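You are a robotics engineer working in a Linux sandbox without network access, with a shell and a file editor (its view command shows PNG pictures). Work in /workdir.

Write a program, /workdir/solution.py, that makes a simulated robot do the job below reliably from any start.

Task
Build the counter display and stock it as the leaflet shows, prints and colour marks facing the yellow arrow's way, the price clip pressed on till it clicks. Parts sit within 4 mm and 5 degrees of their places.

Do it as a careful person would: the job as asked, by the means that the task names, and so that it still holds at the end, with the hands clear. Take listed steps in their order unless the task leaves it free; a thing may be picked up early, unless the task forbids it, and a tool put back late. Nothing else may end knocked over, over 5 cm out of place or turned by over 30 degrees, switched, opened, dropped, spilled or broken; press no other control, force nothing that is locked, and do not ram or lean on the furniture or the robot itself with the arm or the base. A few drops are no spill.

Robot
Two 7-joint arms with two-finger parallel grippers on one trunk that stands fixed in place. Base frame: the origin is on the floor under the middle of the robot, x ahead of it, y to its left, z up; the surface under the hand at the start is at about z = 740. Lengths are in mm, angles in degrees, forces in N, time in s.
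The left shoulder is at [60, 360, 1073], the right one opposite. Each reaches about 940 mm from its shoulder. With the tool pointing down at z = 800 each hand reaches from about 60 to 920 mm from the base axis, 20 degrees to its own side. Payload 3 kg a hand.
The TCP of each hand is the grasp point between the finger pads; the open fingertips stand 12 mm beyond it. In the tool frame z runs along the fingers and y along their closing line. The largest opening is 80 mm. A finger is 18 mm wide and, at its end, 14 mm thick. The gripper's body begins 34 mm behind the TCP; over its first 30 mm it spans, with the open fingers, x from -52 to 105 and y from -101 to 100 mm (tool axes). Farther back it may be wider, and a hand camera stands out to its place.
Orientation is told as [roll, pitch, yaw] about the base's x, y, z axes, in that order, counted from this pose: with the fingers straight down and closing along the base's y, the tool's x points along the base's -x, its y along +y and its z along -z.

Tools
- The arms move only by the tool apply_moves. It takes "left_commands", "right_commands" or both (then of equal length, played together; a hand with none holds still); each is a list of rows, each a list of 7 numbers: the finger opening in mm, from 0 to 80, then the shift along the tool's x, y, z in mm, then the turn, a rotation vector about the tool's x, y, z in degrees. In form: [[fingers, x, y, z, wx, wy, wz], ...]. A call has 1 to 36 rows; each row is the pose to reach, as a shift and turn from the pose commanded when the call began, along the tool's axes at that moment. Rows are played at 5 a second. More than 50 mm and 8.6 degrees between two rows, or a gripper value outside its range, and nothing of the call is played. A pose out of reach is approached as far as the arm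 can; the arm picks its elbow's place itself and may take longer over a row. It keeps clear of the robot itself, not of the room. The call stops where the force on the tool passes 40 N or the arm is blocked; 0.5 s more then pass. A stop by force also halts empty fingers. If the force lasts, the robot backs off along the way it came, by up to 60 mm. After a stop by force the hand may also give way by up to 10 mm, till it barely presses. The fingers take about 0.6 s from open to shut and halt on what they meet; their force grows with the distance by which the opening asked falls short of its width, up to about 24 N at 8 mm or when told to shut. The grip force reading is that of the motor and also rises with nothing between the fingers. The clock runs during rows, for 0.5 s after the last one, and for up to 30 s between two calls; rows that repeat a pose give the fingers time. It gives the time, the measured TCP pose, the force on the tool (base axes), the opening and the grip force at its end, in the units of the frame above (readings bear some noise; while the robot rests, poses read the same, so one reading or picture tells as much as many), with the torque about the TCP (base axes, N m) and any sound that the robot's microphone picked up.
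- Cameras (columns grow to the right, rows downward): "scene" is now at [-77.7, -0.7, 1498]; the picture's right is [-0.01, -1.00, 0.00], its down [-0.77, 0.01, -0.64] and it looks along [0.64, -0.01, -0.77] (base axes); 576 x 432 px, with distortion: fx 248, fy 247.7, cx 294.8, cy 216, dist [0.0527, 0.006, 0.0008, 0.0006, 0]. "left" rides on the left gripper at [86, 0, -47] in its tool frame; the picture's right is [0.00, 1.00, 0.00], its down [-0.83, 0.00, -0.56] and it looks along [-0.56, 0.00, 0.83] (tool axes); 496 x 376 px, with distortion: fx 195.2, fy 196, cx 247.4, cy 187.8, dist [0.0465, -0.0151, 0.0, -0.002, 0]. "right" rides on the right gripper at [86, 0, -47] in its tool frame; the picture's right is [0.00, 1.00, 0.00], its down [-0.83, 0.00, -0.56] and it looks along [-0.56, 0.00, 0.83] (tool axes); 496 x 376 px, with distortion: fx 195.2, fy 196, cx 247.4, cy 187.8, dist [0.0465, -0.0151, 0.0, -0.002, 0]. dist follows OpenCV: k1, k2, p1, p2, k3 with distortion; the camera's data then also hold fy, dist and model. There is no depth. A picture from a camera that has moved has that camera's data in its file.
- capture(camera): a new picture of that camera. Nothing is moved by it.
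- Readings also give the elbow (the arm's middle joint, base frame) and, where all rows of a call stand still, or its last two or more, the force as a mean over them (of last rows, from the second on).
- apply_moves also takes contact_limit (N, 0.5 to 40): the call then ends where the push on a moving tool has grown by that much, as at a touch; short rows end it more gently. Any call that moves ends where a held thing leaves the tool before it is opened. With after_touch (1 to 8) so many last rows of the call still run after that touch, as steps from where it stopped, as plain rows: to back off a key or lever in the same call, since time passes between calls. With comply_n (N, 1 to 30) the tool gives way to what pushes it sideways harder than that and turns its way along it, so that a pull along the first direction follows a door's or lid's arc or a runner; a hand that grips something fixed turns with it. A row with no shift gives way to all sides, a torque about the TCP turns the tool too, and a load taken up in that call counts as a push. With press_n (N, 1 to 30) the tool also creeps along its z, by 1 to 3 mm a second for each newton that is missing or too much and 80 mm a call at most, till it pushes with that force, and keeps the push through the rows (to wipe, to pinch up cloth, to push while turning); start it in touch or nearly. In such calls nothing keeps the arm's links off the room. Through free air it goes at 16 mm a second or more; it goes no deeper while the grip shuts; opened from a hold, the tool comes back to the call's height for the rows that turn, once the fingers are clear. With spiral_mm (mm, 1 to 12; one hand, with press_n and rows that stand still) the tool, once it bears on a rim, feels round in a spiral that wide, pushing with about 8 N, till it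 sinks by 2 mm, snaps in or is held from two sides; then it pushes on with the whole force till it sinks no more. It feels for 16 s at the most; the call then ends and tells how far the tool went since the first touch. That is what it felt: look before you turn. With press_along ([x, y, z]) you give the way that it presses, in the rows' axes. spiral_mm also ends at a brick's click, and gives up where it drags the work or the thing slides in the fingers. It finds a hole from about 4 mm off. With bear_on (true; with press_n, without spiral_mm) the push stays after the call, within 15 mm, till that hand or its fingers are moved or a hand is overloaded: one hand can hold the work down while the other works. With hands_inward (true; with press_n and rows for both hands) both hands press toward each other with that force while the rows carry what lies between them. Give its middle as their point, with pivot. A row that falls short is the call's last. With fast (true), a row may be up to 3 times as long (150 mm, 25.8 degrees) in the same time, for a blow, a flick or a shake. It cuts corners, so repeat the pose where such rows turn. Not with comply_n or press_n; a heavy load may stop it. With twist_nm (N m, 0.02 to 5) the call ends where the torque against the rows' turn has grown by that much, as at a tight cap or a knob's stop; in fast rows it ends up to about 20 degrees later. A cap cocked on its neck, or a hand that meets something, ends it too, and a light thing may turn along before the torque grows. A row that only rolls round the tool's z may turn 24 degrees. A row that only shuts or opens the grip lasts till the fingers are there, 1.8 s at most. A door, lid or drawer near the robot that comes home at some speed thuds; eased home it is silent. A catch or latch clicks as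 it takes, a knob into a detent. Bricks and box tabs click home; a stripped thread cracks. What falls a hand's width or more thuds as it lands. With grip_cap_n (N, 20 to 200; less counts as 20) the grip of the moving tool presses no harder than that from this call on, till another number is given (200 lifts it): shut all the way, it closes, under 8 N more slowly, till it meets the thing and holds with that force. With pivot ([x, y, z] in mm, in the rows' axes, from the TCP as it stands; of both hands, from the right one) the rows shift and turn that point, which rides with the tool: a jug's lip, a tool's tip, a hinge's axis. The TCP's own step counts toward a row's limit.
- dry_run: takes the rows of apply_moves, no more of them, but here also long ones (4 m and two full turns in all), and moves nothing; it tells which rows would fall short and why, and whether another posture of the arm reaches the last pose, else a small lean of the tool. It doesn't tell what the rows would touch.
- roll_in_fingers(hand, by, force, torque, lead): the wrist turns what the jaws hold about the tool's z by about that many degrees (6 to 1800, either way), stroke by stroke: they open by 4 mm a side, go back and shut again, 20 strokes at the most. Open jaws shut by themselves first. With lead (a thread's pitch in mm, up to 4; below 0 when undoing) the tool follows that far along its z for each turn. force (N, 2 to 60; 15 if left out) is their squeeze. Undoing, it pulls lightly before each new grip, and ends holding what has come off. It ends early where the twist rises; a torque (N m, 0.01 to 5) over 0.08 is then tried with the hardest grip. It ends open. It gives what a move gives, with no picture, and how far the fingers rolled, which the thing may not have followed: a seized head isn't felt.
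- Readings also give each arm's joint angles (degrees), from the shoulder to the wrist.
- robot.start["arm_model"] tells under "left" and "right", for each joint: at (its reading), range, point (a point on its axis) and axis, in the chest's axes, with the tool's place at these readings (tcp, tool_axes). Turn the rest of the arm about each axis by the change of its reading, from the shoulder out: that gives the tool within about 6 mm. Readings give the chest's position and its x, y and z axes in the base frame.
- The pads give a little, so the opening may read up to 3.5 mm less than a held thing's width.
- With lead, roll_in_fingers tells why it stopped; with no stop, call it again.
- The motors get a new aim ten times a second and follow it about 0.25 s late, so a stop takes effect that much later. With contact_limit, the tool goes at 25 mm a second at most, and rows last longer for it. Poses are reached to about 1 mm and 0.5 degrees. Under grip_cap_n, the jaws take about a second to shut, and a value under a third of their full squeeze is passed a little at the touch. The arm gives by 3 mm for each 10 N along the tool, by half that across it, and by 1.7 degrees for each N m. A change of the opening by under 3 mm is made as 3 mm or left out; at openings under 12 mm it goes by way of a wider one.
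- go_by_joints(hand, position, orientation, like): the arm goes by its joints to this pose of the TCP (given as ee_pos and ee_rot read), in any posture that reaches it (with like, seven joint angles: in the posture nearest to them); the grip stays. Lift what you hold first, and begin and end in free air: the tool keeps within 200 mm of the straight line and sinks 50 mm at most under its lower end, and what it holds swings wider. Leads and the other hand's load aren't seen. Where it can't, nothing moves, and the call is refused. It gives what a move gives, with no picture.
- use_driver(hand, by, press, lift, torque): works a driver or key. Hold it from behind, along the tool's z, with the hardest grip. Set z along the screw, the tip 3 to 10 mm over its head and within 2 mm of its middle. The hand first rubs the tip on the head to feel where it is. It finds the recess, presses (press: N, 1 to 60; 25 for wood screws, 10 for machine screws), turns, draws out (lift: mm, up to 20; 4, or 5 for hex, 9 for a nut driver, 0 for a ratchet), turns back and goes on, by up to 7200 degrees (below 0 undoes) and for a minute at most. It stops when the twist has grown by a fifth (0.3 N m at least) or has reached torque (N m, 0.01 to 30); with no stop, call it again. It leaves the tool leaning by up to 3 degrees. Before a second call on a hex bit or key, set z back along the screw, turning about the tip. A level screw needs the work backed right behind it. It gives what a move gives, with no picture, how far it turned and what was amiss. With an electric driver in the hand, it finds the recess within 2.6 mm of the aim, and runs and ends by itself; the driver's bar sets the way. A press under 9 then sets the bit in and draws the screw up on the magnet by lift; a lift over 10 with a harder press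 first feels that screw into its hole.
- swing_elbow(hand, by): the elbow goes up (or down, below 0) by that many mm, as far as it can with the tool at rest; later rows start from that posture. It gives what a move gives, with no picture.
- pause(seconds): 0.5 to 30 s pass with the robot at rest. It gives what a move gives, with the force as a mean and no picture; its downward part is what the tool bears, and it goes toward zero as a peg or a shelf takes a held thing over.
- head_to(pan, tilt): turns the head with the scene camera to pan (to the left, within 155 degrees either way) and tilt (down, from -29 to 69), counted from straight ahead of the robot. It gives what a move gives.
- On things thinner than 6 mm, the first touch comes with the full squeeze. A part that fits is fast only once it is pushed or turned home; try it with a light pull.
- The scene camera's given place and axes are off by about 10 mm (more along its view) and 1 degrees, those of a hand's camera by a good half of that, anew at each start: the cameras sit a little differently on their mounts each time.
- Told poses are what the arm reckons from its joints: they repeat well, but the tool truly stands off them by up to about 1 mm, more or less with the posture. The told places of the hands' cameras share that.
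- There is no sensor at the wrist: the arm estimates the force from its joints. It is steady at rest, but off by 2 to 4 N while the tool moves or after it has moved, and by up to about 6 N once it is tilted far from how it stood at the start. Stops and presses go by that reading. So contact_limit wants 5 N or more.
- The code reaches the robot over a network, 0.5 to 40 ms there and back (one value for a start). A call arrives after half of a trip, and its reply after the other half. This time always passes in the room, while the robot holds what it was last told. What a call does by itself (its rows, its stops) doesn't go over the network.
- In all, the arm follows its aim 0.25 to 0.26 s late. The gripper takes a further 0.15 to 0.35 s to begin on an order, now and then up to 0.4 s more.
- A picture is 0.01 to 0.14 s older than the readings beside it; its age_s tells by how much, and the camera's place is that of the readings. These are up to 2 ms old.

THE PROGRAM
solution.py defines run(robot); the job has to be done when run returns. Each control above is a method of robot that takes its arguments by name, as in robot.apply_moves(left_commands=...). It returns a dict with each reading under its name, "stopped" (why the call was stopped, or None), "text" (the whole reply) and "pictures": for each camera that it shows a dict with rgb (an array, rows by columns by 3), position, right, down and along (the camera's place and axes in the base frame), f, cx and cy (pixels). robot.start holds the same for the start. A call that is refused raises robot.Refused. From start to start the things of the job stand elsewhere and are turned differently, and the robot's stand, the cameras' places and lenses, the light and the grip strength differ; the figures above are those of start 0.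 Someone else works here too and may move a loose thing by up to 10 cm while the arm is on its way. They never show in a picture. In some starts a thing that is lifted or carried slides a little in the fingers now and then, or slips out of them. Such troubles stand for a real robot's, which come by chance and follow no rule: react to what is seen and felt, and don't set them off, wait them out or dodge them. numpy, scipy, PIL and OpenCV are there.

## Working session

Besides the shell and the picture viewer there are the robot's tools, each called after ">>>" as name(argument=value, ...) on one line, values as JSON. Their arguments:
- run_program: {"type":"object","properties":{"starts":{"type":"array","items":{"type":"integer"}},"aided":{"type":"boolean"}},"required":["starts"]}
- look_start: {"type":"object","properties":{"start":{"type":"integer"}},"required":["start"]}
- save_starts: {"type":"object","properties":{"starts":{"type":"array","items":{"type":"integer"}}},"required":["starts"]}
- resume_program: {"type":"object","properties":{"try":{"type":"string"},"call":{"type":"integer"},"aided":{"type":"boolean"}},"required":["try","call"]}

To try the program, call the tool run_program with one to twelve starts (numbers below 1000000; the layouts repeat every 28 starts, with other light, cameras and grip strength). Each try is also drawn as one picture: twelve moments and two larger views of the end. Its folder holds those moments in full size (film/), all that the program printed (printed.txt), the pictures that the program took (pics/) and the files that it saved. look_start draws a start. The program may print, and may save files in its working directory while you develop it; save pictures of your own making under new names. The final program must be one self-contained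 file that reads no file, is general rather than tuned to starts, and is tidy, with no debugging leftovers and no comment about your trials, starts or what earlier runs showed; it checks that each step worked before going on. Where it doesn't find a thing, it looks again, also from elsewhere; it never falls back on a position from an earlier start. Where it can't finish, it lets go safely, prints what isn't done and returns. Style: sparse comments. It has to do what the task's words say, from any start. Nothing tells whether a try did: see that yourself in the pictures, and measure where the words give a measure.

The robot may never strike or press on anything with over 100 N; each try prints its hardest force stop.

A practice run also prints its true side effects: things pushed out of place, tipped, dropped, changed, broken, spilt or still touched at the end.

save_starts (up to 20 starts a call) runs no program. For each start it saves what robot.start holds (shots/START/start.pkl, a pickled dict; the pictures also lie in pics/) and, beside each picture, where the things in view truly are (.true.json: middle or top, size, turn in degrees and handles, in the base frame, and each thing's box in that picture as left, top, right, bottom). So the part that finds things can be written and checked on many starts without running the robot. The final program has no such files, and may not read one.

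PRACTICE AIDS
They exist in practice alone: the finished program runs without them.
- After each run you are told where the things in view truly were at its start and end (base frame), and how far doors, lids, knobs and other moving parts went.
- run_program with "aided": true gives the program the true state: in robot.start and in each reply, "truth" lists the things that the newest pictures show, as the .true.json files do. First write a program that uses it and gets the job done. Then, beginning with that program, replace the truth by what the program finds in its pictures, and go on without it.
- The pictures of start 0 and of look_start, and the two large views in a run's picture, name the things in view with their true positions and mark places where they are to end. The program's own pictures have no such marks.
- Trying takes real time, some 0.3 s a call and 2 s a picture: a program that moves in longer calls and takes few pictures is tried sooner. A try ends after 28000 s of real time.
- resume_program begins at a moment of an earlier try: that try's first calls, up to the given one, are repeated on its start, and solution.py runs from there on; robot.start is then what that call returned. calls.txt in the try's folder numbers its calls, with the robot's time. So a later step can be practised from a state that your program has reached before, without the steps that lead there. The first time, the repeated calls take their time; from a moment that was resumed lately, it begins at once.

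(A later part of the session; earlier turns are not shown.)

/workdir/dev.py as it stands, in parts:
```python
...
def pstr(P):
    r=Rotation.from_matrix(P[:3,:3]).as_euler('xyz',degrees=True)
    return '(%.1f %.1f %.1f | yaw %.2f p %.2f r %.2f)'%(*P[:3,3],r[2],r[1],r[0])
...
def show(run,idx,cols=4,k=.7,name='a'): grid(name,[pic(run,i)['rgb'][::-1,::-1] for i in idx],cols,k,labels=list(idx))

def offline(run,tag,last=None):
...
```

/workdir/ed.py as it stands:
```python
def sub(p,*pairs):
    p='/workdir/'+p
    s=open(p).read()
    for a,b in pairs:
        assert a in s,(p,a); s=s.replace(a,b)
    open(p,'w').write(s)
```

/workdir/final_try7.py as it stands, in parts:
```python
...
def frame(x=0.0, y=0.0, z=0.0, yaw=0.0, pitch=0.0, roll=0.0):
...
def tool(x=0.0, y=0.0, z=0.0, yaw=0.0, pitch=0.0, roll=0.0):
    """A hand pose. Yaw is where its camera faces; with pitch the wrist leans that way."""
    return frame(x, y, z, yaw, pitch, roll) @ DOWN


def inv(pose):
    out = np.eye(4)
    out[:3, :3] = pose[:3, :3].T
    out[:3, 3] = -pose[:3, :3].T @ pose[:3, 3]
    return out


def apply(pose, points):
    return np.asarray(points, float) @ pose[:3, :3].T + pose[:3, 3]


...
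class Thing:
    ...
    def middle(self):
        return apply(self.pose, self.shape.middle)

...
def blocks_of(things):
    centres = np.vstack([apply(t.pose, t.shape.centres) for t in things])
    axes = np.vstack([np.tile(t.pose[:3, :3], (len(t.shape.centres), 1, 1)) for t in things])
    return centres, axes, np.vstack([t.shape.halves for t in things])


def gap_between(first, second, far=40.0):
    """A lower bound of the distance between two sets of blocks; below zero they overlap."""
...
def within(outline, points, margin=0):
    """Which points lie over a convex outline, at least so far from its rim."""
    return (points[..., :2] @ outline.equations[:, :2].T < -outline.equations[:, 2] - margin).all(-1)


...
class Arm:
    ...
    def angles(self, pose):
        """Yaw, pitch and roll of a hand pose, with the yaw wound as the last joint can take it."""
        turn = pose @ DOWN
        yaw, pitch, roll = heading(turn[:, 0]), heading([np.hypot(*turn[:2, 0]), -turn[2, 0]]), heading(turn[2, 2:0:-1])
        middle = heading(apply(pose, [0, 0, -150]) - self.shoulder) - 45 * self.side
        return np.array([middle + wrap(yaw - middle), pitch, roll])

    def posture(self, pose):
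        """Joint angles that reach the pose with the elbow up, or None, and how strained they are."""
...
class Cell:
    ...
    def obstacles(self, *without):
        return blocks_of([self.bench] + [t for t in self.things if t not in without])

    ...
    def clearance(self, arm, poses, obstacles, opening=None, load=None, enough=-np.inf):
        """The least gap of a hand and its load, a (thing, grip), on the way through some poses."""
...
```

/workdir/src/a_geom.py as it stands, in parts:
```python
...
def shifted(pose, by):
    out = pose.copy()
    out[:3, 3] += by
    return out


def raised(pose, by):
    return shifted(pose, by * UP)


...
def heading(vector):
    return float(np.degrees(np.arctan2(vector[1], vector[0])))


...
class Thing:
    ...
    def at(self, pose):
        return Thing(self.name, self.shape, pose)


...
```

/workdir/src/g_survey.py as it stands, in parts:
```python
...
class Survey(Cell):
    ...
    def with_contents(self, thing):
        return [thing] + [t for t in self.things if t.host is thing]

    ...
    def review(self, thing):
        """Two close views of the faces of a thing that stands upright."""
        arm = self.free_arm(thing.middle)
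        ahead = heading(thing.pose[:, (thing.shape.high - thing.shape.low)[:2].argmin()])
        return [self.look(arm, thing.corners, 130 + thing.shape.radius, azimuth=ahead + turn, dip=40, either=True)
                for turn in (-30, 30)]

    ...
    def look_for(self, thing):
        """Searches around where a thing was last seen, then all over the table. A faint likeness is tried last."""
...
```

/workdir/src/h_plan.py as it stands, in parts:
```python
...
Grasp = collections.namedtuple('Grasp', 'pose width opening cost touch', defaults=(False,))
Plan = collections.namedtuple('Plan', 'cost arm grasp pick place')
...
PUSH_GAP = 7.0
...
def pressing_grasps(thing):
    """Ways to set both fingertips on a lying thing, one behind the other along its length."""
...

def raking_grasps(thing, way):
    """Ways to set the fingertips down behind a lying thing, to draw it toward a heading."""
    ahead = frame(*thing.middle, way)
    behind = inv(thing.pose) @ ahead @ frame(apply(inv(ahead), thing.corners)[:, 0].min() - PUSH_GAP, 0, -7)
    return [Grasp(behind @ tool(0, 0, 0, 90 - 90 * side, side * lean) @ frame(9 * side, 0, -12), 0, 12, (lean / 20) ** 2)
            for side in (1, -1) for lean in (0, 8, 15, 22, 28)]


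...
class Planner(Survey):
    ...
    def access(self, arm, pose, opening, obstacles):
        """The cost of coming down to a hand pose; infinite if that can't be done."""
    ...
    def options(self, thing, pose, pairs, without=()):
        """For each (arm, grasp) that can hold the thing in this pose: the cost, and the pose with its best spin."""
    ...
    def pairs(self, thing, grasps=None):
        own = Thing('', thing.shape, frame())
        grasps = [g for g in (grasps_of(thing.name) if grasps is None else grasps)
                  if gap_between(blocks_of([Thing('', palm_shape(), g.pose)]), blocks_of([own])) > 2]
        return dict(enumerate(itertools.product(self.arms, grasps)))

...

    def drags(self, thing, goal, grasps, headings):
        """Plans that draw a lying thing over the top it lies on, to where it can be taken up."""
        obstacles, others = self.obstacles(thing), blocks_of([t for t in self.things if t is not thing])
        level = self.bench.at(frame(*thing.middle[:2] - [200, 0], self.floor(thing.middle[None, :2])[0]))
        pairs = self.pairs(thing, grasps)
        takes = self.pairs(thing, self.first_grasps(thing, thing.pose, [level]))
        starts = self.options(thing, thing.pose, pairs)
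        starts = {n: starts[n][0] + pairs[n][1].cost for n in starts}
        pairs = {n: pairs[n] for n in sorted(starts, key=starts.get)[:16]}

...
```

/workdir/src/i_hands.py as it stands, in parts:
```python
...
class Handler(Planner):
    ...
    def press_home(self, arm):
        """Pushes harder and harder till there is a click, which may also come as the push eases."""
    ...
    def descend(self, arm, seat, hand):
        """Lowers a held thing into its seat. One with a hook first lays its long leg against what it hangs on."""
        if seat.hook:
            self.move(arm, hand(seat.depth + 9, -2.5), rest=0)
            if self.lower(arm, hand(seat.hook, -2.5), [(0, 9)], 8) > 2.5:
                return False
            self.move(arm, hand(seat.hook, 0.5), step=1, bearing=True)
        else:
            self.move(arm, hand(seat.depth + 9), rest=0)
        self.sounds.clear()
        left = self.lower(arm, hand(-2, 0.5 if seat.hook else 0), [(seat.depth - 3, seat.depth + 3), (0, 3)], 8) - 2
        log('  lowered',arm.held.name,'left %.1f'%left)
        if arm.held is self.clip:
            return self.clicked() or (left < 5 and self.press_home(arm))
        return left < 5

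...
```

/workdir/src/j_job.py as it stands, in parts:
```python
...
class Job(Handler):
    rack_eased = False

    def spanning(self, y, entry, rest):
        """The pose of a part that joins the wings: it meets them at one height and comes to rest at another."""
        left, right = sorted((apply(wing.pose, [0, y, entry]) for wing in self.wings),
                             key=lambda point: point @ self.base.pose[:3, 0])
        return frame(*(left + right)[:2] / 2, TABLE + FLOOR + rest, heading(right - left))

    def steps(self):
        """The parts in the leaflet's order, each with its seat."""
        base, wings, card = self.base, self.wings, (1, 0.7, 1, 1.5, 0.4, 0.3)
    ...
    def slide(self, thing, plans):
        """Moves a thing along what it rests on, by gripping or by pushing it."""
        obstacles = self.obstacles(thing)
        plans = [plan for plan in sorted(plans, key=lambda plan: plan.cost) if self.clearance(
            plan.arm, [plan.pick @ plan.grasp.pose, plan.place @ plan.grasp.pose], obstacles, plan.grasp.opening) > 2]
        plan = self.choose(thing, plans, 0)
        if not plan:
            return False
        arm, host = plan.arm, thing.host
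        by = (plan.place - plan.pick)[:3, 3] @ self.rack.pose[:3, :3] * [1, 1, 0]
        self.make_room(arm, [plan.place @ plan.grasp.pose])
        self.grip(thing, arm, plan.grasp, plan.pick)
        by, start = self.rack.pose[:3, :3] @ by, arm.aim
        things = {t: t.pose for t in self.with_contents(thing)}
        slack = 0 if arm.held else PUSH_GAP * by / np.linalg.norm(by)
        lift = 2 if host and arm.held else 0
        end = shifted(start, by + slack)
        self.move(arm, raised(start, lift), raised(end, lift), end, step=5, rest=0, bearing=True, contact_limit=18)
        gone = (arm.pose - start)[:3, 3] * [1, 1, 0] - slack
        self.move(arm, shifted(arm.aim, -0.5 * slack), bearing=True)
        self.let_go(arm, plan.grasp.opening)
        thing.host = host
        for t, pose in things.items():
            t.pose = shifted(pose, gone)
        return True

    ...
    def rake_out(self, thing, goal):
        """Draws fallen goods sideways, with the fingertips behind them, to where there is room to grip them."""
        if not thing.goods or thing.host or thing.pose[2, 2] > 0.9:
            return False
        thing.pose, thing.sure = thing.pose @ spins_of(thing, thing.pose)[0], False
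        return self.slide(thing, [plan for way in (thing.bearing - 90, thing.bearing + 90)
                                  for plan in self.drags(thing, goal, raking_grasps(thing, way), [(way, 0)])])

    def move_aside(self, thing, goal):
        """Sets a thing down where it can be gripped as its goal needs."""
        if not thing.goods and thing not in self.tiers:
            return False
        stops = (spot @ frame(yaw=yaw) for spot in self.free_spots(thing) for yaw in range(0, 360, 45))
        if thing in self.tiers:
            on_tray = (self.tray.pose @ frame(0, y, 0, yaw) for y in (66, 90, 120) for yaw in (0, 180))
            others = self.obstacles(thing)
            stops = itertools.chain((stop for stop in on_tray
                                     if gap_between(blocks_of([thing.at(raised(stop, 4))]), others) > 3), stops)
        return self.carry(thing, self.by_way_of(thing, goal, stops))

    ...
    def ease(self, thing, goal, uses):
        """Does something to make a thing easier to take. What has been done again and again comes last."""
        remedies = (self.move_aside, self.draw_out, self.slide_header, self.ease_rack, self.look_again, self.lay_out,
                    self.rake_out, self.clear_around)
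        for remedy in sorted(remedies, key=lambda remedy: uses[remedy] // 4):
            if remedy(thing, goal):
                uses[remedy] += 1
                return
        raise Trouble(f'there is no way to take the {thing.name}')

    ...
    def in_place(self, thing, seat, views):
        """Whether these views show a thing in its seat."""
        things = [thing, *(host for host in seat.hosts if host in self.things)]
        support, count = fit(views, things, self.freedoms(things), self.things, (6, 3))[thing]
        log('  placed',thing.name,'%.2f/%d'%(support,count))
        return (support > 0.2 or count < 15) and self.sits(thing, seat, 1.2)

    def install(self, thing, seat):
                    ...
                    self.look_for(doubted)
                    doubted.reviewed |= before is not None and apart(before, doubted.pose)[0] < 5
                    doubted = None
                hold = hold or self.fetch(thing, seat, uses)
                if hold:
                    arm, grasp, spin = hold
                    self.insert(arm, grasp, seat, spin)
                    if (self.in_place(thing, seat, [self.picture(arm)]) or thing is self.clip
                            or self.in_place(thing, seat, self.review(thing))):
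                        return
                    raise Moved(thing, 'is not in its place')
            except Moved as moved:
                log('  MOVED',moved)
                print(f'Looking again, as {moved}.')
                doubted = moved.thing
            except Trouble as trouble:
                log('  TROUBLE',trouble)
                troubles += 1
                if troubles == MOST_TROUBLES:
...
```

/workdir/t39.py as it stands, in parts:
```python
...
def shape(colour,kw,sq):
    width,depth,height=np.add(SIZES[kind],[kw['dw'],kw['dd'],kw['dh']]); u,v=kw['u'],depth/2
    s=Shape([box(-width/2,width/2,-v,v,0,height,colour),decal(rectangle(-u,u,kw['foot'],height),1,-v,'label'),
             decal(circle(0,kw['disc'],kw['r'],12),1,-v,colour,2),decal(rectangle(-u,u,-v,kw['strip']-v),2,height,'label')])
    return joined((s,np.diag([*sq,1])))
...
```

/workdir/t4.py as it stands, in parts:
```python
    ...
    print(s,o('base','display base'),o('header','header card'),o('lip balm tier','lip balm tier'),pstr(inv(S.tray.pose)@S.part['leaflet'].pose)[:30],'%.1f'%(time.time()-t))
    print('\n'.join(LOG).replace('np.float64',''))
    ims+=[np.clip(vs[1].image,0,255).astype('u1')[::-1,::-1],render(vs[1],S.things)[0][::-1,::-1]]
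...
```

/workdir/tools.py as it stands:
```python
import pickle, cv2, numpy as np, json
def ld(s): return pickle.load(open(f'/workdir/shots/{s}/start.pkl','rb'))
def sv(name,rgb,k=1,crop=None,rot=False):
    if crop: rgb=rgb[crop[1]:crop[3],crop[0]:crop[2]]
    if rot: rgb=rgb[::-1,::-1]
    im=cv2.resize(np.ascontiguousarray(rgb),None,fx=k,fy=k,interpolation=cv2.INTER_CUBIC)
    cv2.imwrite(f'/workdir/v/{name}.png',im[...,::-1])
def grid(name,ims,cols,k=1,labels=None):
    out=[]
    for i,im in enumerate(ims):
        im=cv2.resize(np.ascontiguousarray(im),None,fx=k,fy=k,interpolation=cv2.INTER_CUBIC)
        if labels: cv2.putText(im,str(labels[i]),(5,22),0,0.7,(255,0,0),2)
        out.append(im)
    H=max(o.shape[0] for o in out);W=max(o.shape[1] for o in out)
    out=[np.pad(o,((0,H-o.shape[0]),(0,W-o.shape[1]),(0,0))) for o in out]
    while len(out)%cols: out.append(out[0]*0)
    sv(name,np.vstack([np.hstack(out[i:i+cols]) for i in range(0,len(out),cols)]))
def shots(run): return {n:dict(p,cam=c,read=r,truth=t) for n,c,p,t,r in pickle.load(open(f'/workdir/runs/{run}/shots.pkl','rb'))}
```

View /workdir/v/a.png

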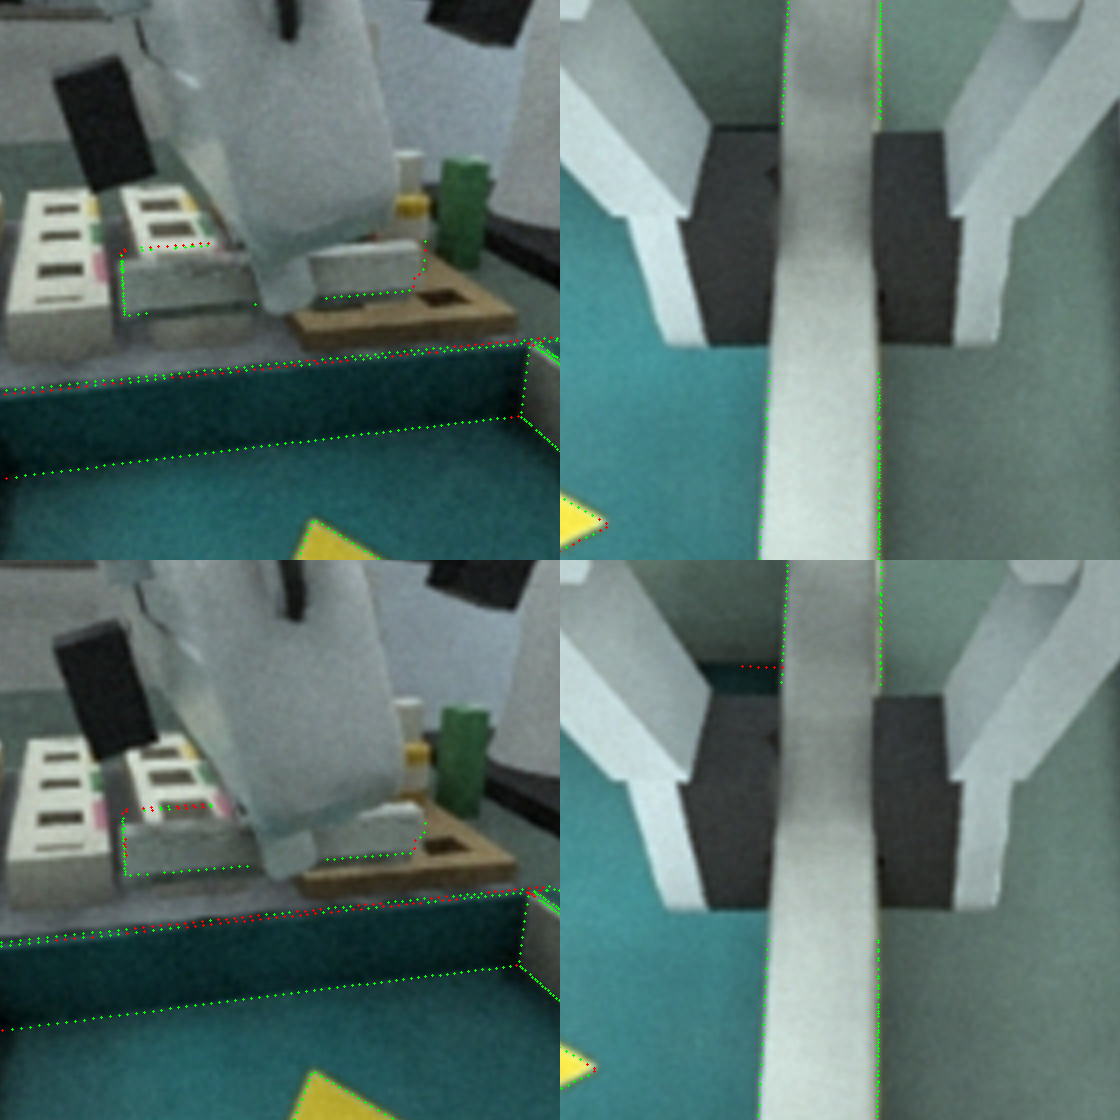

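```bash
cd /workdir && cat > t204.py <<'E'
from dev import *
run='073_start244'
J=offline(run,99)
t=J.part['yellow lip balm']
for o in J.things:
    if np.linalg.norm(o.middle[:2]-t.middle[:2])<260: print(o.name,pstr(o.pose),'gap %.1f'%gap_between(blocks_of([o]),blocks_of([t]),200) if o is not t else '')
print(apply(inv(J.base.pose),t.middle),J.base.shape.low,J.base.shape.high)
print('press',len(J.options(t,t.pose,J.pairs(t,pressing_grasps(t)))))
n=len(glob.glob(f'runs/{run}/p[0-9]*.pkl'))
show(run,[n-1,n-2,n-3,n-4],2,1.2)
E
python t204.py
```

```text
base (429.2 31.5 740.0 | yaw -90.63 p 0.00 r 0.00) gap 5.0
rack (413.3 320.7 749.0 | yaw -3.47 p 0.00 r 0.00) gap 7.1
brace (524.1 31.1 784.7 | yaw -91.07 p -0.35 r 0.32) gap 22.1
header (513.7 315.0 749.0 | yaw -3.40 p 0.00 r -0.21) gap 135.2
near wing (443.1 142.5 744.2 | yaw -91.37 p 0.19 r 0.36) gap 9.6
far wing (437.0 -82.5 743.1 | yaw -90.59 p -0.47 r -0.16) gap 200.0
topper (327.6 235.3 785.0 | yaw -3.84 p 0.66 r 0.91) gap 91.7
cream tier (470.7 30.4 851.5 | yaw -91.54 p 0.01 r 0.24) gap 89.6
lip balm tier (373.1 33.0 779.3 | yaw -91.22 p 0.03 r 0.10) gap 44.6
serum tier (421.0 30.5 815.4 | yaw -91.26 p 0.04 r 0.01) gap 53.7
clip (321.4 29.3 781.1 | yaw -90.55 p -0.41 r 0.12) gap 117.6
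pink cream (476.1 96.8 857.5 | yaw -90.90 p -0.07 r -0.42) gap 95.6
green cream (469.5 31.5 857.6 | yaw -91.32 p 0.03 r 0.10) gap 104.7
yellow cream (467.7 -36.7 857.8 | yaw -91.88 p -0.05 r 0.40) gap 172.9
pink serum (422.0 96.3 821.4 | yaw -4.24 p -0.53 r 0.22) gap 60.0
green serum (421.2 31.0 821.4 | yaw 12.40 p -0.82 r -0.05) gap 106.2
yellow serum (419.4 -34.9 821.3 | yaw -167.32 p -0.46 r -0.02) gap 172.0
pink lip balm (375.2 99.4 785.9 | yaw -91.08 p 0.03 r -0.36) gap 58.2
green lip balm (373.0 32.7 786.4 | yaw -91.08 p -0.20 r 0.63) gap 111.9
yellow lip balm (515.1 166.6 750.9 | yaw -88.70 p 0.00 r 90.00) 
[-134.83   48.48   10.91] [-117.8 -110.2    0. ] [117.8 110.2  36. ]
press 0
```

View /workdir/v/a.png

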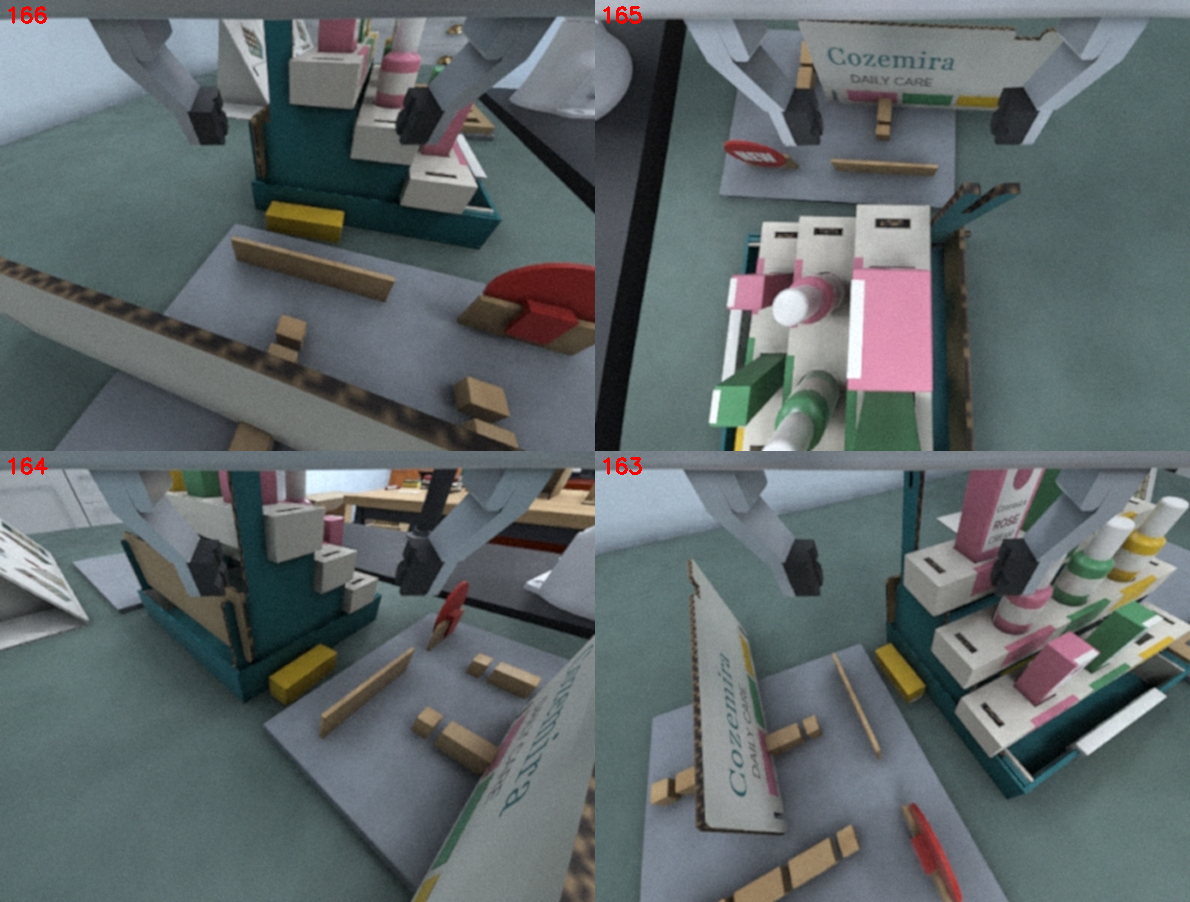

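```bash
cd /workdir && for r in 066 071 073; do for d in runs/${r}_start*; do awk -v d=$d '/MOVED.*left the fingers/{f=1; n=$0} f&&/ found /{l=$0} f&&/(plan|TROUBLE)/{print d, substr(l,1,90), "->", substr($0,1,30); f=0}' $d/log.txt; done; done | sed 's/runs.//; s/  */ /g' | cut -c1-150
cat > t205.py <<'E'
from dev import *
t=None
J=offline('073_start244',99); t=J.part['yellow lip balm']
obs=J.obstacles(t); mid=t.middle; n=0; t0=time.time()
for dx,dy,turn,side,lean in itertools.product((-24,0,24),(0,7),(0,15,-15,30,-30,45,-45),(1,-1),(22,30,38,46,54)):
    P=frame(*mid[:2],762,t.bearing)@tool(dx,dy*np.sign(np.cos(np.radians(t.bearing))),0,turn+90*np.sign(np.cos(np.radians(t.bearing)))+90-90*side,side*lean)@frame(9*side,0,-12)
    for op in (0,24):
        c=[J.access(a,P,op,obs) for a in J.arms]
        if min(c)<np.inf: print(dx,dy,turn,side,lean,op,np.round(c,1))
print(time.time()-t0,t.bearing)
E
python t205.py | head -50
```

```text
066_start267 found pink cream 6882 0.85 0.76 (278.0 -463.5 752.9 | -126.1 -0.0 -90.0) -> plan pink cream right 4.6 (-
066_start267 found pink cream 10101 0.86 0.85 (294.6 -473.3 752.9 | -131.6 0.0 -90.0) -> plan pink cream right 4.6 (-
066_start267 found green lip balm 3841 0.59 0.72 (547.3 -81.7 750.9 | -87.4 0.0 -90.0) -> plan green lip balm left 9.4
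071_start293 found near wing 4294 0.37 0.48 (564.7 150.1 739.9 | -80.2 16.2 0.1) askew -> plan near wing left 2.4 (0.0
071_start293 found green serum 3052 0.43 0.57 (469.9 -290.6 760.8 | 30.3 -0.4 -0.1) askew -> plan green serum right 0.9 (
071_start293 found green serum 2497 0.53 0.61 (521.9 -193.5 763.1 | 90.9 0.0 90.0) -> TROUBLE there is no way to t
071_start294 found cream tier 17947 0.57 0.78 (527.8 -209.9 749.0 | -90.4 0.0 0.0) -> plan cream tier right 0.9 (-
071_start295 found clip 3304 0.25 0.83 (480.6 241.9 754.4 | 164.9 -0.0 90.0) -> plan clip left 5.1 (-46.0 13
071_start295 found clip 5167 0.58 0.76 (636.6 156.4 745.4 | -134.7 0.0 90.0) -> plan clip left 3.2 (-46.0 12
071_start295 found green cream 8772 0.64 0.71 (353.6 -104.1 752.3 | -93.3 -45.9 1.3) askew -> plan green cream right 2.6 (
071_start295 found yellow lip balm 1845 0.40 0.58 (431.1 -325.8 749.0 | -0.3 0.0 0.0) -> plan yellow lip balm right 1
073_start244 found yellow lip balm 2958 0.54 0.56 (515.0 166.7 750.9 | -88.6 0.0 90.0) -> TROUBLE there is no way to t
073_start246 found far wing 31210 0.85 0.65 (662.8 525.8 763.8 | -105.0 65.2 -23.4) askew -> plan far wing left 8.7 (0.0 
073_start246 found far wing 31210 0.85 0.65 (662.8 525.8 763.8 | -105.0 65.2 -23.4) askew -> TROUBLE the yellow serum is 
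073_start247 found green serum 3284 0.57 0.63 (421.7 -129.3 763.1 | 111.2 0.0 90.0) -> plan green serum right 5.9 (
073_start249 found green cream 2840 0.60 0.63 (363.7 -196.5 749.0 | -90.6 0.0 0.0) -> plan green cream left 1.6 (0
0.5749506950378418 -178.69838072669899
```

```bash
cd /workdir && cat > t205.py <<'E'
from dev import *
J=offline('073_start244',99); t=J.part['yellow lip balm']
mid=t.middle; res=[]
others=[J.bench]+[o for o in J.things if o is not t and np.linalg.norm(o.middle[:2]-mid[:2])<350]
B={o.name:blocks_of([o]) for o in others}; obs=J.obstacles(t)
for dx,dy,turn,side,lean in itertools.product((-28,0,28),(0,7),range(-75,76,15),(1,-1),(15,22,30,38,46,54)):
    P=frame(mid[0]+dx,mid[1]+dy,762,90+turn)@tool(0,0,0,90-90*side,side*lean)@frame(9*side,0,-12)
    g=J.clearance(J.left,[P],obs,0)
    res.append((g,dx,dy,turn,side,lean,P))
res.sort(key=lambda r:-r[0])
for r in res[:25]:
    P=r[-1]; gs={n:J.clearance(J.left,[P],b,0) for n,b in B.items()}; gs=sorted(gs.items(),key=lambda x:x[1])[:3]
    print(np.round(r[:-1],1),[(n,round(g,1)) for n,g in gs],[ (round(J.access(a,P,0,obs),1),round(a.posture(P)[1],1)) for a in J.arms])
E
python t205.py | sed 's/np.float64//g' | head -50
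```

```text
[ -0.4  28.    7.  -15.   -1.   30. ] [('header', (-0.4)), ('near wing', (1.5)), ('cream tier', (1.5))] [(inf, 0.3), (inf, 1.6)]
[ -1.  28.   7. -30.  -1.  30.] [('near wing', (-1.0)), ('header', (-0.9)), ('brace', (0.8))] [(inf, 0.2), (inf, inf)]
[-1.1 28.   7.   0.  -1.  30. ] [('brace', (-1.1)), ('cream tier', (-0.4)), ('header', (-0.3))] [(inf, 0.5), (inf, 2.4)]
[ -3.4 -28.    7.    0.   -1.   30. ] [('rack', (-3.4)), ('serum tier', (-3.3)), ('cream tier', (-1.4))] [(inf, 0.7), (inf, 1.5)]
[-3.4  0.   7.   0.  -1.  30. ] [('rack', (-3.4)), ('cream tier', (-1.1)), ('header', (1.4))] [(inf, 0.6), (inf, 1.8)]
[ -3.8   0.    7.  -15.   -1.   30. ] [('cream tier', (-3.8)), ('near wing', (0.3)), ('brace', (0.5))] [(inf, 0.4), (inf, 1.1)]
[ -4.8  28.    7.  -75.    1.   54. ] [('header', (-4.8)), ('near wing', (-2.1)), ('brace', (0.5))] [(inf, 0.1), (inf, inf)]
[ -5.2   0.    0.  -15.   -1.   38. ] [('rack', (-5.2)), ('header', (-2.5)), ('cream tier', (-0.4))] [(inf, 0.4), (inf, inf)]
[ -5.2  28.    0.  -15.   -1.   38. ] [('rack', (-5.2)), ('header', (-3.8)), ('base', (0.1))] [(inf, 0.4), (inf, inf)]
[-5.2 28.   0.   0.  -1.  38. ] [('rack', (-5.2)), ('brace', (1.6)), ('cream tier', (2.9))] [(inf, 0.6), (inf, inf)]
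[-5.2 28.   7.   0.  -1.  38. ] [('rack', (-5.2)), ('header', (-3.4)), ('bench', (3.8))] [(inf, 0.6), (inf, inf)]
[ -5.3 -28.    7.   15.   -1.   30. ] [('serum tier', (-5.3)), ('cream tier', (-1.9)), ('near wing', (1.1))] [(inf, 1.1), (inf, 3.8)]
[ -5.3  28.    0.  -15.   -1.   30. ] [('near wing', (-5.3)), ('cream tier', (-4.4)), ('base', (-1.2))] [(inf, 0.3), (inf, 1.4)]
[ -6.3  28.    0.  -75.    1.   54. ] [('brace', (-6.3)), ('near wing', (-3.9)), ('base', (1.1))] [(inf, 0.1), (inf, inf)]
[-6.5 28.   0.   0.  -1.  30. ] [('cream tier', (-6.5)), ('near wing', (-3.0)), ('brace', (-1.2))] [(inf, 0.5), (inf, 2.2)]
[ -6.5  28.    7.  -45.   -1.   30. ] [('brace', (-6.5)), ('near wing', (-3.8)), ('header', (-0.9))] [(inf, 0.1), (inf, inf)]
[ -6.7 -28.    7.  -15.   -1.   30. ] [('brace', (-6.7)), ('cream tier', (-4.5)), ('rack', (-3.4))] [(inf, 0.5), (inf, 0.9)]
[ -7.1 -28.    0.   15.   -1.   38. ] [('header', (-7.1)), ('rack', (-5.2)), ('serum tier', (-1.9))] [(inf, 1.2), (inf, 4.8)]
[-7.2  0.   0.   0.  -1.  30. ] [('cream tier', (-7.2)), ('near wing', (-3.6)), ('rack', (-3.0))] [(inf, 0.6), (inf, 1.8)]
[-7.2  0.   7.  15.  -1.  30. ] [('serum tier', (-7.2)), ('cream tier', (-4.5)), ('rack', (-3.4))] [(inf, 1.0), (inf, 3.8)]
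[ -7.4 -28.    0.    0.   -1.   30. ] [('cream tier', (-7.4)), ('serum tier', (-6.8)), ('near wing', (-4.0))] [(inf, 0.8), (inf, 1.5)]
[-7.8 28.   7.   0.  -1.  22. ] [('cream tier', (-7.8)), ('near wing', (-6.8)), ('brace', (-1.3))] [(inf, 0.4), (inf, 1.9)]
[ -8.  28.   0. -30.  -1.  30.] [('near wing', (-8.0)), ('brace', (-5.3)), ('cream tier', (-3.3))] [(inf, 0.2), (inf, 0.9)]
[ -8.1   0.    7.  -15.   -1.   38. ] [('header', (-8.1)), ('rack', (-5.2)), ('bench', (3.8))] [(inf, 0.4), (inf, inf)]
[ -8.9 -28.    0.   15.   -1.   30. ] [('serum tier', (-8.9)), ('cream tier', (-7.8)), ('near wing', (-5.6))] [(inf, 1.1), (inf, 3.6)]
```

```bash
cd /workdir && cat src/z_run.py; sed -n '/def check_base/,/^    def [a-z_]*(.*XXXX/p' src/g_survey.py | head -150
```

```text
def run(robot):
    job = Job(robot)
    left = [thing for thing, _ in job.steps()]
    try:
        job.survey()
        for thing, seat in job.steps():
            job.install(thing, seat)
            left.remove(thing)
        left = job.inspect()
    except (Trouble, Moved, robot.Refused) as trouble:
        print(f'Stopped: {trouble}.')
    job.stand_down()
    print(f'Not in place: {", ".join(thing.name for thing in left)}.' if left else 'The display is built and stocked.')
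    def check_base(self, views):
        """A base that was moved along its walls still fits them, so its edges have to fit both ways."""
        display = [t.at(t.pose) for t in self.with_contents(self.base)]
        others = [t for t in self.things if self.base not in (t, t.host)]
        log('  cross %.2f'%crosswise(views, display, others))
        if not self.base.reviewed and crosswise(views, display, others) < 0.17:
            fit(views, display, [on_table(display, 1, 0.5)], others, (5, 3))
            if crosswise(views, display, others) < 0.2:
                raise Moved(self.base, 'is not where it was')

    def scan(self, place, height):
        """Two views of the table around a place, from above whatever of this height may be there."""
        arm, views, area = self.free_arm(place), [], frame(*place, TABLE)
        unknown = Thing('unknown', Shape([box(-150, 150, -150, 150, 0, height, 'white')]), area)
        for turn in (-45, 45):
            try:
                views.append(self.look(arm, grid_of(area, (-120, 0, 120), (-120, 0, 120), [20]), 260, dip=68,
                                       azimuth=heading(place - arm.shoulder[:2]) + turn, keep_off=[unknown]))
            except Trouble:
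                continue
        return views

    def landings(self, thing):
        """How a thing may stand after a fall straight down: on or in what lies under it, upright or leaning."""
        foot = frame(*thing.middle[:2], thing.corners[:, 2].min(), thing.bearing)
        floor = at_height(foot, self.floor(thing.middle[None, :2])[0])
        return [raised(floor, lift) @ frame(roll=lean) @ inv(foot) @ thing.pose
                for lift in (0, 16, 36) for lean in (0, 5, -5, 12, -12, 24, -24)]

    def look_for(self, thing):
        """Searches around where a thing was last seen, then all over the table. A faint likeness is tried last."""
        holders = {self.base: ['yellow', 'teal'], self.rack: ['plate', 'wood']}
        if (thing.host or thing in holders) and thing in self.things and self.still_there(thing):
            return
        if thing.host is self.rack and not self.still_there(self.rack):
            thing = self.rack
        places, guesses = ([], []) if thing.pose is None else ([thing.middle[:2]], self.landings(thing))
        rest = [self.tray.pose[:2, 3] + shift for shift in itertools.product((-60, 200), range(-250, 751, 250))]
        places += sorted(rest, key=lambda place: np.linalg.norm(place - (places or rest)[0]))
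        contents = {t: inv(thing.pose) @ t.pose for t in self.things if t.host is thing}
        whole = thing.holding(contents, holders.get(thing))
        self.forget(thing)
        finds = []
        for count, place in enumerate(places, 1):
            views = self.scan(place, max(110, whole.shape.high[2] + 5))
            fallen = thing not in holders and len(views) > 1
            self.forget(*contents)
            evidence = [Evidence(view, self.things) for view in views]
            if views and self.find(whole, evidence, (place, 230), guesses * (fallen and count < 4), fallen):
                finds.append((whole.merit, whole.pose, whole.askew, views))
                finds.sort(key=lambda find: find[0])
                self.forget(whole)
            self.things += contents
            while finds and (finds[-1][0] > 700 or count in (4, len(places))):
                _, pose, askew, views = finds.pop()
                self.put(thing, pose)
                thing.askew = askew
                for t, within_it in contents.items():
                    self.put(t, pose @ within_it, thing, t.play)
                try:
                    return None if thing in holders and whole.sure else self.examine(thing, views)
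                except (Moved, Trouble):
                    self.forget(thing)
        raise Trouble(f'the {thing.name} is not to be seen')

    def overview(self):
        """Views from high above, as many as it takes to find the furniture."""
        views = []
        for places in OVERVIEWS:
            for x, y, yaw, pitch in places:
                arm = self.left if y > 0 else self.right
                self.travel(arm, tool(x, y, 1120, yaw, pitch))
                views.append(self.picture(arm))
            if self.find_furniture(views):
                return views
        raise Trouble('the base, the rack or the tray is not to be seen')

    def close_views(self, swing):
        """Views of the base from all round, of the rack and of the tray, from above any goods that may be there."""
        views, unknown = [], Part('goods', Shape([box(-150, 330, -260, 170, 0, 95, 'white')]))
        for arm in self.arms:
            self.put(unknown, self.tray.pose)
            ahead = heading(self.base.middle - arm.shoulder) + swing
            near = [self.look(arm, grid_of(self.base.pose, (-110, 0, 110), (-100, 0, 100), [38]), 230,
                              azimuth=ahead + turn * arm.side, dip=dip) for turn, dip in ((60, 62), (-30, 75), (-120, 62))]
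            views += near
            if arm is self.left:
                cards = np.vstack([grid_of(self.rack.pose, (-120, 0, 120), [y], [z])
                                   for y, z in ((-170, 0), (-125, 1), (-60, 1), (-35, 56), (0, 100))])
                views += [self.look(arm, cards, 230, azimuth=heading(self.rack.pose[:, 0]) + turn, dip=dip)
                          for turn, dip in ((60, 55), (0, 75))]
            else:
                for xs, ys, azimuth, dip in (((-120, 120), (0, 132), 0, 75), ((-120, 250), (-200, 0), 0, 70),
                                             ((0, 250), (-200, 100), 80, 60)):
                    views.append(self.look(arm, grid_of(self.tray.pose, xs, ys, [100]), 220, azimuth=azimuth, dip=dip))
            self.forget(unknown)
            self.mount_roughly(arm, near)
        return views

    def survey(self):
        """Finds all things; it begins again where the views do not agree with each other."""
        for arm in self.arms:
            self.move(arm, at_height(arm.aim, max(arm.aim[2, 3], 1125)))
        for swing, least in ((0, 0.42), (20, 0.38), (-20, 0.3)):
            self.overviews = self.overview()
            views = self.overviews + self.close_views(swing)
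            self.remount(views)
            tiers = self.find_tiers(views)
            if self.mount_finely(views) > least:
                self.tell_apart(tiers, views)
                self.find_clip(views)
                self.find_goods(views)
                return
        raise Trouble('the views do not agree with each other')
```

```bash
cd /workdir && sed -n '/def still_there/,/def check_base/p' src/g_survey.py | head -40; python - <<'E'
from ed import sub
sub('src/i_hands.py',('(left < 5 and self.press_home(arm))','(left < 8.5 and self.press_home(arm))'))
sub('src/h_plan.py',
('''def raking_grasps(thing, way):
    """Ways to set the fingertips down behind a lying thing, to draw it toward a heading."""
    ahead = frame(*thing.middle, way)
    behind = inv(thing.pose) @ ahead @ frame(apply(inv(ahead), thing.corners)[:, 0].min() - PUSH_GAP, 0, -7)
    return [Grasp(behind @ tool(0, 0, 0, 90 - 90 * side, side * lean) @ frame(9 * side, 0, -12), 0, 12, (lean / 20) ** 2)
            for side in (1, -1) for lean in (0, 8, 15, 22, 28)]
''','''def raking_grasps(thing, way, opening):
    """Ways to set the fingertips down behind a low thing, to move it toward a heading."""
    ahead = frame(*thing.middle, way)
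    behind = inv(thing.pose) @ ahead @ frame(apply(inv(ahead), thing.corners)[:, 0].min() - PUSH_GAP, 0, -7)
    return [Grasp(behind @ tool(0, 0, max(0, -0.3 * lean), 90 - 90 * side, side * lean) @ frame(9 * side, 0, -12),
                  0, opening, (lean / 20) ** 2) for side in (1, -1) for lean in (-38, -28, -20, -12, 0, 8, 15, 22, 28)]
'''),
('''    def drags(self, thing, goal, grasps, headings):
''','''    def display_pushes(self, by):
        """Plans that push the display over the table by one of its walls."""
        base, end = self.base, shifted(self.base.pose, by)
        pairs = self.pairs(base, raking_grasps(base, heading(by), 70))
        touching = shifted(base.pose, PUSH_GAP * by / np.linalg.norm(by))
        starts = self.options(base, touching, pairs, [self.clip])
        ends = self.options(base, end, {n: pairs[n] for n in starts}, self.with_contents(base))
        return [Plan(starts[n][0] + ends[n][0] + pairs[n][1].cost, *pairs[n], base.pose, end) for n in ends]

    def display_shifts(self, thing):
        """Shifts of the display that leave more room beside a thing and can be undone, the best first."""
        parts = {t: t.pose for t in self.with_contents(self.base)}
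        others = blocks_of([t for t in self.things if t not in parts])

        def gaps():
            display = blocks_of([t.at(raised(t.pose, 1)) for t in parts])
            return gap_between(display, others), gap_between(display, blocks_of([thing]), 100)

        least, before = gaps()
        shifts = []
        for turn in range(0, 360, 90):
            for far in range(20, 190, 20):
                by = far * (parts[self.base] @ frame(yaw=turn))[:3, 0]
                for t, pose in parts.items():
                    t.pose = shifted(pose, by)
                gap, room = gaps()
                if gap < min(8, least - 1) or not within(self.table, self.base.corners).all():
                    break
                if room > before + 15 and self.display_pushes(-by):
                    shifts.append((far / 10 - room, by))
        for t, pose in parts.items():
            t.pose = pose
        return [by for _, by in sorted(shifts, key=lambda shift: shift[0])]

    def drags(self, thing, goal, grasps, headings):
'''))
sub('src/j_job.py',
('raking_grasps(thing, way), [(way, 0)]','raking_grasps(thing, way, 12), [(way, 0)]'),
('''        obstacles = self.obstacles(thing)
        plans = [plan for plan in sorted''','''        obstacles = self.obstacles(*self.with_contents(thing))
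        plans = [plan for plan in sorted'''),
('''    rack_eased = False
''','''    rack_eased = False
    display_place = None
'''),
('''    def move_aside(self, thing, goal):
''','''    def push_display(self, by):
        self.base.reviewed = True
        pushed = self.slide(self.base, self.display_pushes(by))
        self.base.reviewed = False
        if pushed:
            self.look_for(self.base)
        return pushed

    def shift_display(self, thing, _):
        """Pushes the display away from a thing that has fallen beside it, for the time being."""
        if thing.host or self.display_place is not None or self.brace.host is not self.base:
            return False
        self.display_place = self.base.middle
        if any(self.push_display(by) for by in self.display_shifts(thing)[:4]):
            return True
        self.display_place = None
        return False

    def return_display(self):
        """Pushes the display back to where it stood."""
        for _ in range(2 * (self.display_place is not None)):
            ways = [(self.base.pose @ frame(yaw=turn))[:3, 0] for turn in range(0, 360, 90)]
            far, way = max((((self.display_place - self.base.middle) @ way, way) for way in ways), key=lambda it: it[0])
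            if far > 15:
                with contextlib.suppress(Trouble, Moved):
                    self.push_display(far * way)
        self.display_place = None

    def move_aside(self, thing, goal):
'''),
('''self.rake_out, self.clear_around)''','''self.rake_out, self.clear_around, self.shift_display)'''),
('''                            or self.in_place(thing, seat, self.review(thing))):
                        return
''','''                            or self.in_place(thing, seat, self.review(thing))):
                        return self.return_display()
'''))
E
grep -n "def gap_between" -A22 src/a_geom.py
cat > t206.py <<'E'
from dev import *
for run,name in (('073_start244','yellow lip balm'),('071_start293','green serum')):
    J=offline(run,99); t=J.part[name]; t0=time.time()
    for by in J.display_shifts(t):
        ps=J.display_pushes(by); print(by,len(ps),[(p.arm.name,round(p.cost,1)) for p in ps])
    print(time.time()-t0)
E
python t206.py | sed 's/np.float64//g'
```

```text
    def still_there(self, thing):
        """Whether a second look shows a thing in what holds it, or the base or the rack where it was."""
        things, views = [thing, thing.host] if thing.host else self.with_contents(thing), self.review(thing)
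        before = {t: t.pose for t in self.things}
        support, _ = fit(views, things, self.freedoms([thing], 1.5), self.things, (8, 3))[thing]
        log('  still there',thing.name,'%.2f %.2f'%(support,crosswise(views, things, self.things)))
        thing.reviewed = support > 0.35 if thing.host else crosswise(views, things, self.things) > 0.3
        if not thing.reviewed:
            for t, pose in before.items():
                t.pose = pose
        return thing.reviewed

    def check_base(self, views):
253:def gap_between(first, second, far=40.0):
254-    """A lower bound of the distance between two sets of blocks; below zero they overlap."""
255-    (ca, ra, ha), (cb, rb, hb) = first, second
256-    ea, eb = (abs(ra) @ ha[..., None])[..., 0], (abs(rb) @ hb[..., None])[..., 0]
257-    i, j = np.nonzero((abs(ca[:, None] - cb) - ea[:, None] - eb).max(2) < far)
258-    if not len(i):
259-        return far
260-    a, b = ra[i].transpose(0, 2, 1), rb[j].transpose(0, 2, 1)
261-    axes = np.concatenate([a, b, np.cross(a[:, :, None], b[:, None]).reshape(-1, 9, 3)], 1)
262-    length = np.linalg.norm(axes, axis=2)
263-    gaps = (abs(axes @ (ca[i] - cb[j])[..., None]) - abs(axes @ ra[i]) @ ha[i][..., None]
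264-            - abs(axes @ rb[j]) @ hb[j][..., None])[..., 0]
265-    return min(far, np.where(length > 0.05, gaps / np.maximum(length, 0.05), -1e3).max(1).min())
[-119.99    1.31    0.  ] 0 []
0.10613799095153809
0.19249820709228516
```

```bash
cd /workdir && cat > t207.py <<'E'
from dev import *
for run,name in (('073_start244','yellow lip balm'),('071_start293','green serum')):
    J=offline(run,99); t=J.part[name]; base=J.base
    B={o.name:blocks_of([o]) for o in [J.bench]+J.things if o not in (base,J.clip)}
    for turn in range(0,360,90):
        way=(base.pose@frame(yaw=turn))[:3,0]; touching=shifted(base.pose,7*way); print(run,turn,way)
        res=[]
        for g in raking_grasps(base,heading(way),70):
            P=touching@g.pose; gs=sorted(((J.clearance(J.left,[P],b,70),n) for n,b in B.items()))[:2]
            res.append((gs[0][0],J.left.angles(P)[:2].round(),[(n,round(x,1)) for x,n in gs],[round(a.posture(P)[1],1) for a in J.arms],[round(J.access(a,P,70,J.obstacles(base,J.clip)),1) for a in J.arms]))
        for r in sorted(res,key=lambda r:-r[0])[:4]: print('   ',*r[1:])
E
python t207.py | sed 's/np.float64//g'
```

```text
073_start244 0 [-0.01 -1.    0.  ]
    [89. 38.] [('yellow lip balm', (-10.5)), ('topper', (-6.1))] [0.9, 0.1] [inf, inf]
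    [-91. -38.] [('rack', (-15.8)), ('yellow lip balm', (-10.5))] [0.9, 1.5] [inf, inf]
    [-91. -28.] [('serum tier', (-17.2)), ('yellow lip balm', (-10.9))] [0.9, 1.3] [inf, inf]
    [89. 28.] [('pink serum', (-23.5)), ('yellow lip balm', (-10.9))] [0.9, 0.0] [inf, inf]
073_start244 90 [ 1.   -0.01  0.  ]
    [ -1. -28.] [('bench', (10.9)), ('lip balm tier', (30.0))] [2.4, 1.6] [(3.3), (2.4)]
    [ -1. -12.] [('bench', (10.9)), ('green lip balm', (11.3))] [1.0, 0.4] [(1.3), (0.8)]
    [ -1. -20.] [('bench', (10.8)), ('green lip balm', (20.5))] [2.1, 1.5] [(3.2), (2.0)]
    [-181.   38.] [('green lip balm', (9.4)), ('bench', (11.3))] [1.2, 0.8] [(1.5), (1.2)]
073_start244 180 [0.01 1.   0.  ]
    [-91.  38.] [('yellow serum', (-7.1)), ('cream tier', (-2.6))] [0.0, 1.1] [inf, inf]
    [-271.  -38.] [('tray', (-15.8)), ('serum tier', (-7.1))] [1.2, 1.0] [inf, inf]
    [-271.  -28.] [('serum tier', (-19.5)), ('far wing', (-10.0))] [1.1, 0.9] [inf, inf]
    [-91.  28.] [('yellow serum', (-25.3)), ('cream tier', (-2.3))] [0.0, 1.1] [inf, inf]
073_start244 270 [-1.    0.01  0.  ]
    [-181.  -28.] [('brace', (0.8)), ('bench', (10.9))] [0.0, 0.0] [inf, inf]
    [-1. 38.] [('cream tier', (-0.9)), ('brace', (5.7))] [0.0, 0.1] [inf, inf]
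    [-181.   -0.] [('brace', (-6.3)), ('pink cream', (-2.3))] [0.0, 0.0] [inf, inf]
    [-181.  -38.] [('bench', (-6.8)), ('brace', (13.2))] [0.1, 0.1] [inf, inf]
071_start293 0 [ 0.21 -0.98  0.  ]
    [102.  38.] [('pink serum', (-5.0)), ('cream tier', (-2.5))] [1.0, 0.1] [inf, inf]
    [-78. -38.] [('rack', (-15.8)), ('bench', (-6.8))] [1.0, 4.9] [inf, inf]
    [-78. -28.] [('serum tier', (-17.7)), ('near wing', (-8.6))] [0.8, 3.3] [inf, inf]
    [102.  28.] [('pink serum', (-23.6)), ('cream tier', (-2.6))] [0.9, 0.1] [inf, inf]
071_start293 90 [0.98 0.21 0.  ]
    [-168.   38.] [('bench', (11.3)), ('tray', (29.9))] [0.7, 3.0] [(1.0), (3.3)]
    [ 12. -28.] [('bench', (10.9)), ('lip balm tier', (28.5))] [1.6, 1.9] [(2.1), (2.6)]
    [-168.   28.] [('bench', (10.9)), ('serum tier', (22.9))] [0.5, 1.8] [(0.8), (2.1)]
    [ 12. -12.] [('bench', (10.9)), ('lip balm tier', (12.2))] [0.2, 0.3] [(0.5), (0.6)]
071_start293 180 [-0.21  0.98  0.  ]
    [-78.  28.] [('cream tier', (-3.5)), ('serum tier', (-1.1))] [0.2, 0.2] [inf, inf]
    [-78.  20.] [('serum tier', (-8.0)), ('far wing', (-5.2))] [0.1, 0.2] [inf, inf]
    [-78.  38.] [('green serum', (-8.7)), ('cream tier', (-3.6))] [inf, 0.3] [inf, inf]
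    [-258.  -38.] [('tray', (-15.8)), ('bench', (-6.8))] [inf, 0.3] [inf, inf]
071_start293 270 [-0.98 -0.21  0.  ]
    [-168.  -28.] [('brace', (1.8)), ('bench', (10.9))] [0.1, inf] [(3.7), inf]
    [12. 38.] [('cream tier', (1.5)), ('brace', (6.6))] [0.3, inf] [(5.0), inf]
    [-168.   -0.] [('brace', (-5.0)), ('cream tier', (3.7))] [0.0, 0.0] [inf, inf]
    [-168.  -38.] [('bench', (-6.8)), ('brace', (14.2))] [0.3, inf] [inf, inf]
```

```bash
cd /workdir && sed -i 's/for lean in (-38, -28, -20, -12, 0, 8, 15, 22, 28)\]/for lean in (-45, -31, -20, -12, 0, 8, 15, 22, 28)]/' src/h_plan.py && cat > t206.py <<'E'
from dev import *
for run,name in (('073_start244','yellow lip balm'),('071_start293','green serum')):
    J=offline(run,99); t=J.part[name]; t0=time.time()
    for by in J.display_shifts(t):
        ps=J.display_pushes(by); print(by,len(ps),[(p.arm.name,round(p.cost,1)) for p in ps])
    print(time.time()-t0)
    parts={o:o.pose for o in J.with_contents(J.base)}; others=blocks_of([o for o in J.things if o not in parts])
    for turn in (90,270):
        for far in range(0,190,20):
            by=far*(parts[J.base]@frame(yaw=turn))[:3,0]
            for o,p in parts.items(): o.pose=shifted(p,by)
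            D=blocks_of([o.at(raised(o.pose,1)) for o in parts])
            print(turn,far,'%.0f %.0f'%(gap_between(D,others),gap_between(D,blocks_of([t]),100)),within(J.table,J.base.corners).all(),len(J.display_pushes(-by)) if far else '')
E
python t206.py | sed 's/np.float64//g'; grep -n "def within" -A4 src/*.py
```

```text
[-119.99    1.31    0.  ] 4 [('left', (4.5)), ('left', (6.0)), ('right', (4.4)), ('right', (6.8))]
0.11024975776672363
90 0 5 5 True 
90 20 5 5 True 4
90 40 5 5 True 3
90 60 5 5 True 2
90 80 5 5 True 2
90 100 5 5 True 1
90 120 5 5 True 0
90 140 6 6 True 0
90 160 6 6 True 0
90 180 7 7 True 0
270 0 5 5 True 
270 20 5 5 True 7
270 40 5 5 True 7
270 60 5 5 True 7
270 80 5 5 True 7
270 100 5 5 True 6
270 120 23 23 True 5
270 140 29 43 False 4
270 160 29 63 False 4
270 180 29 83 False 4
0.16310477256774902
90 0 20 58 True 
90 20 17 58 True 1
90 40 13 59 True 0
90 60 13 63 True 0
90 80 13 66 True 0
90 100 13 70 True 0
90 120 13 74 True 0
90 140 13 78 True 0
90 160 13 82 True 0
90 180 13 86 True 0
270 0 20 58 True 
270 20 16 58 True 13
270 40 12 57 True 13
270 60 8 57 True 13
270 80 4 57 False 13
270 100 4 57 False 12
270 120 4 60 False 13
270 140 4 57 False 12
270 160 4 57 False 12
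270 180 4 57 False 12
src/c_vision.py:13:def within(outline, points, margin=0):
src/c_vision.py-14-    """Which points lie over a convex outline, at least so far from its rim."""
src/c_vision.py-15-    return (points[..., :2] @ outline.equations[:, :2].T < -outline.equations[:, 2] - margin).all(-1)
src/c_vision.py-16-
src/c_vision.py-17-
```

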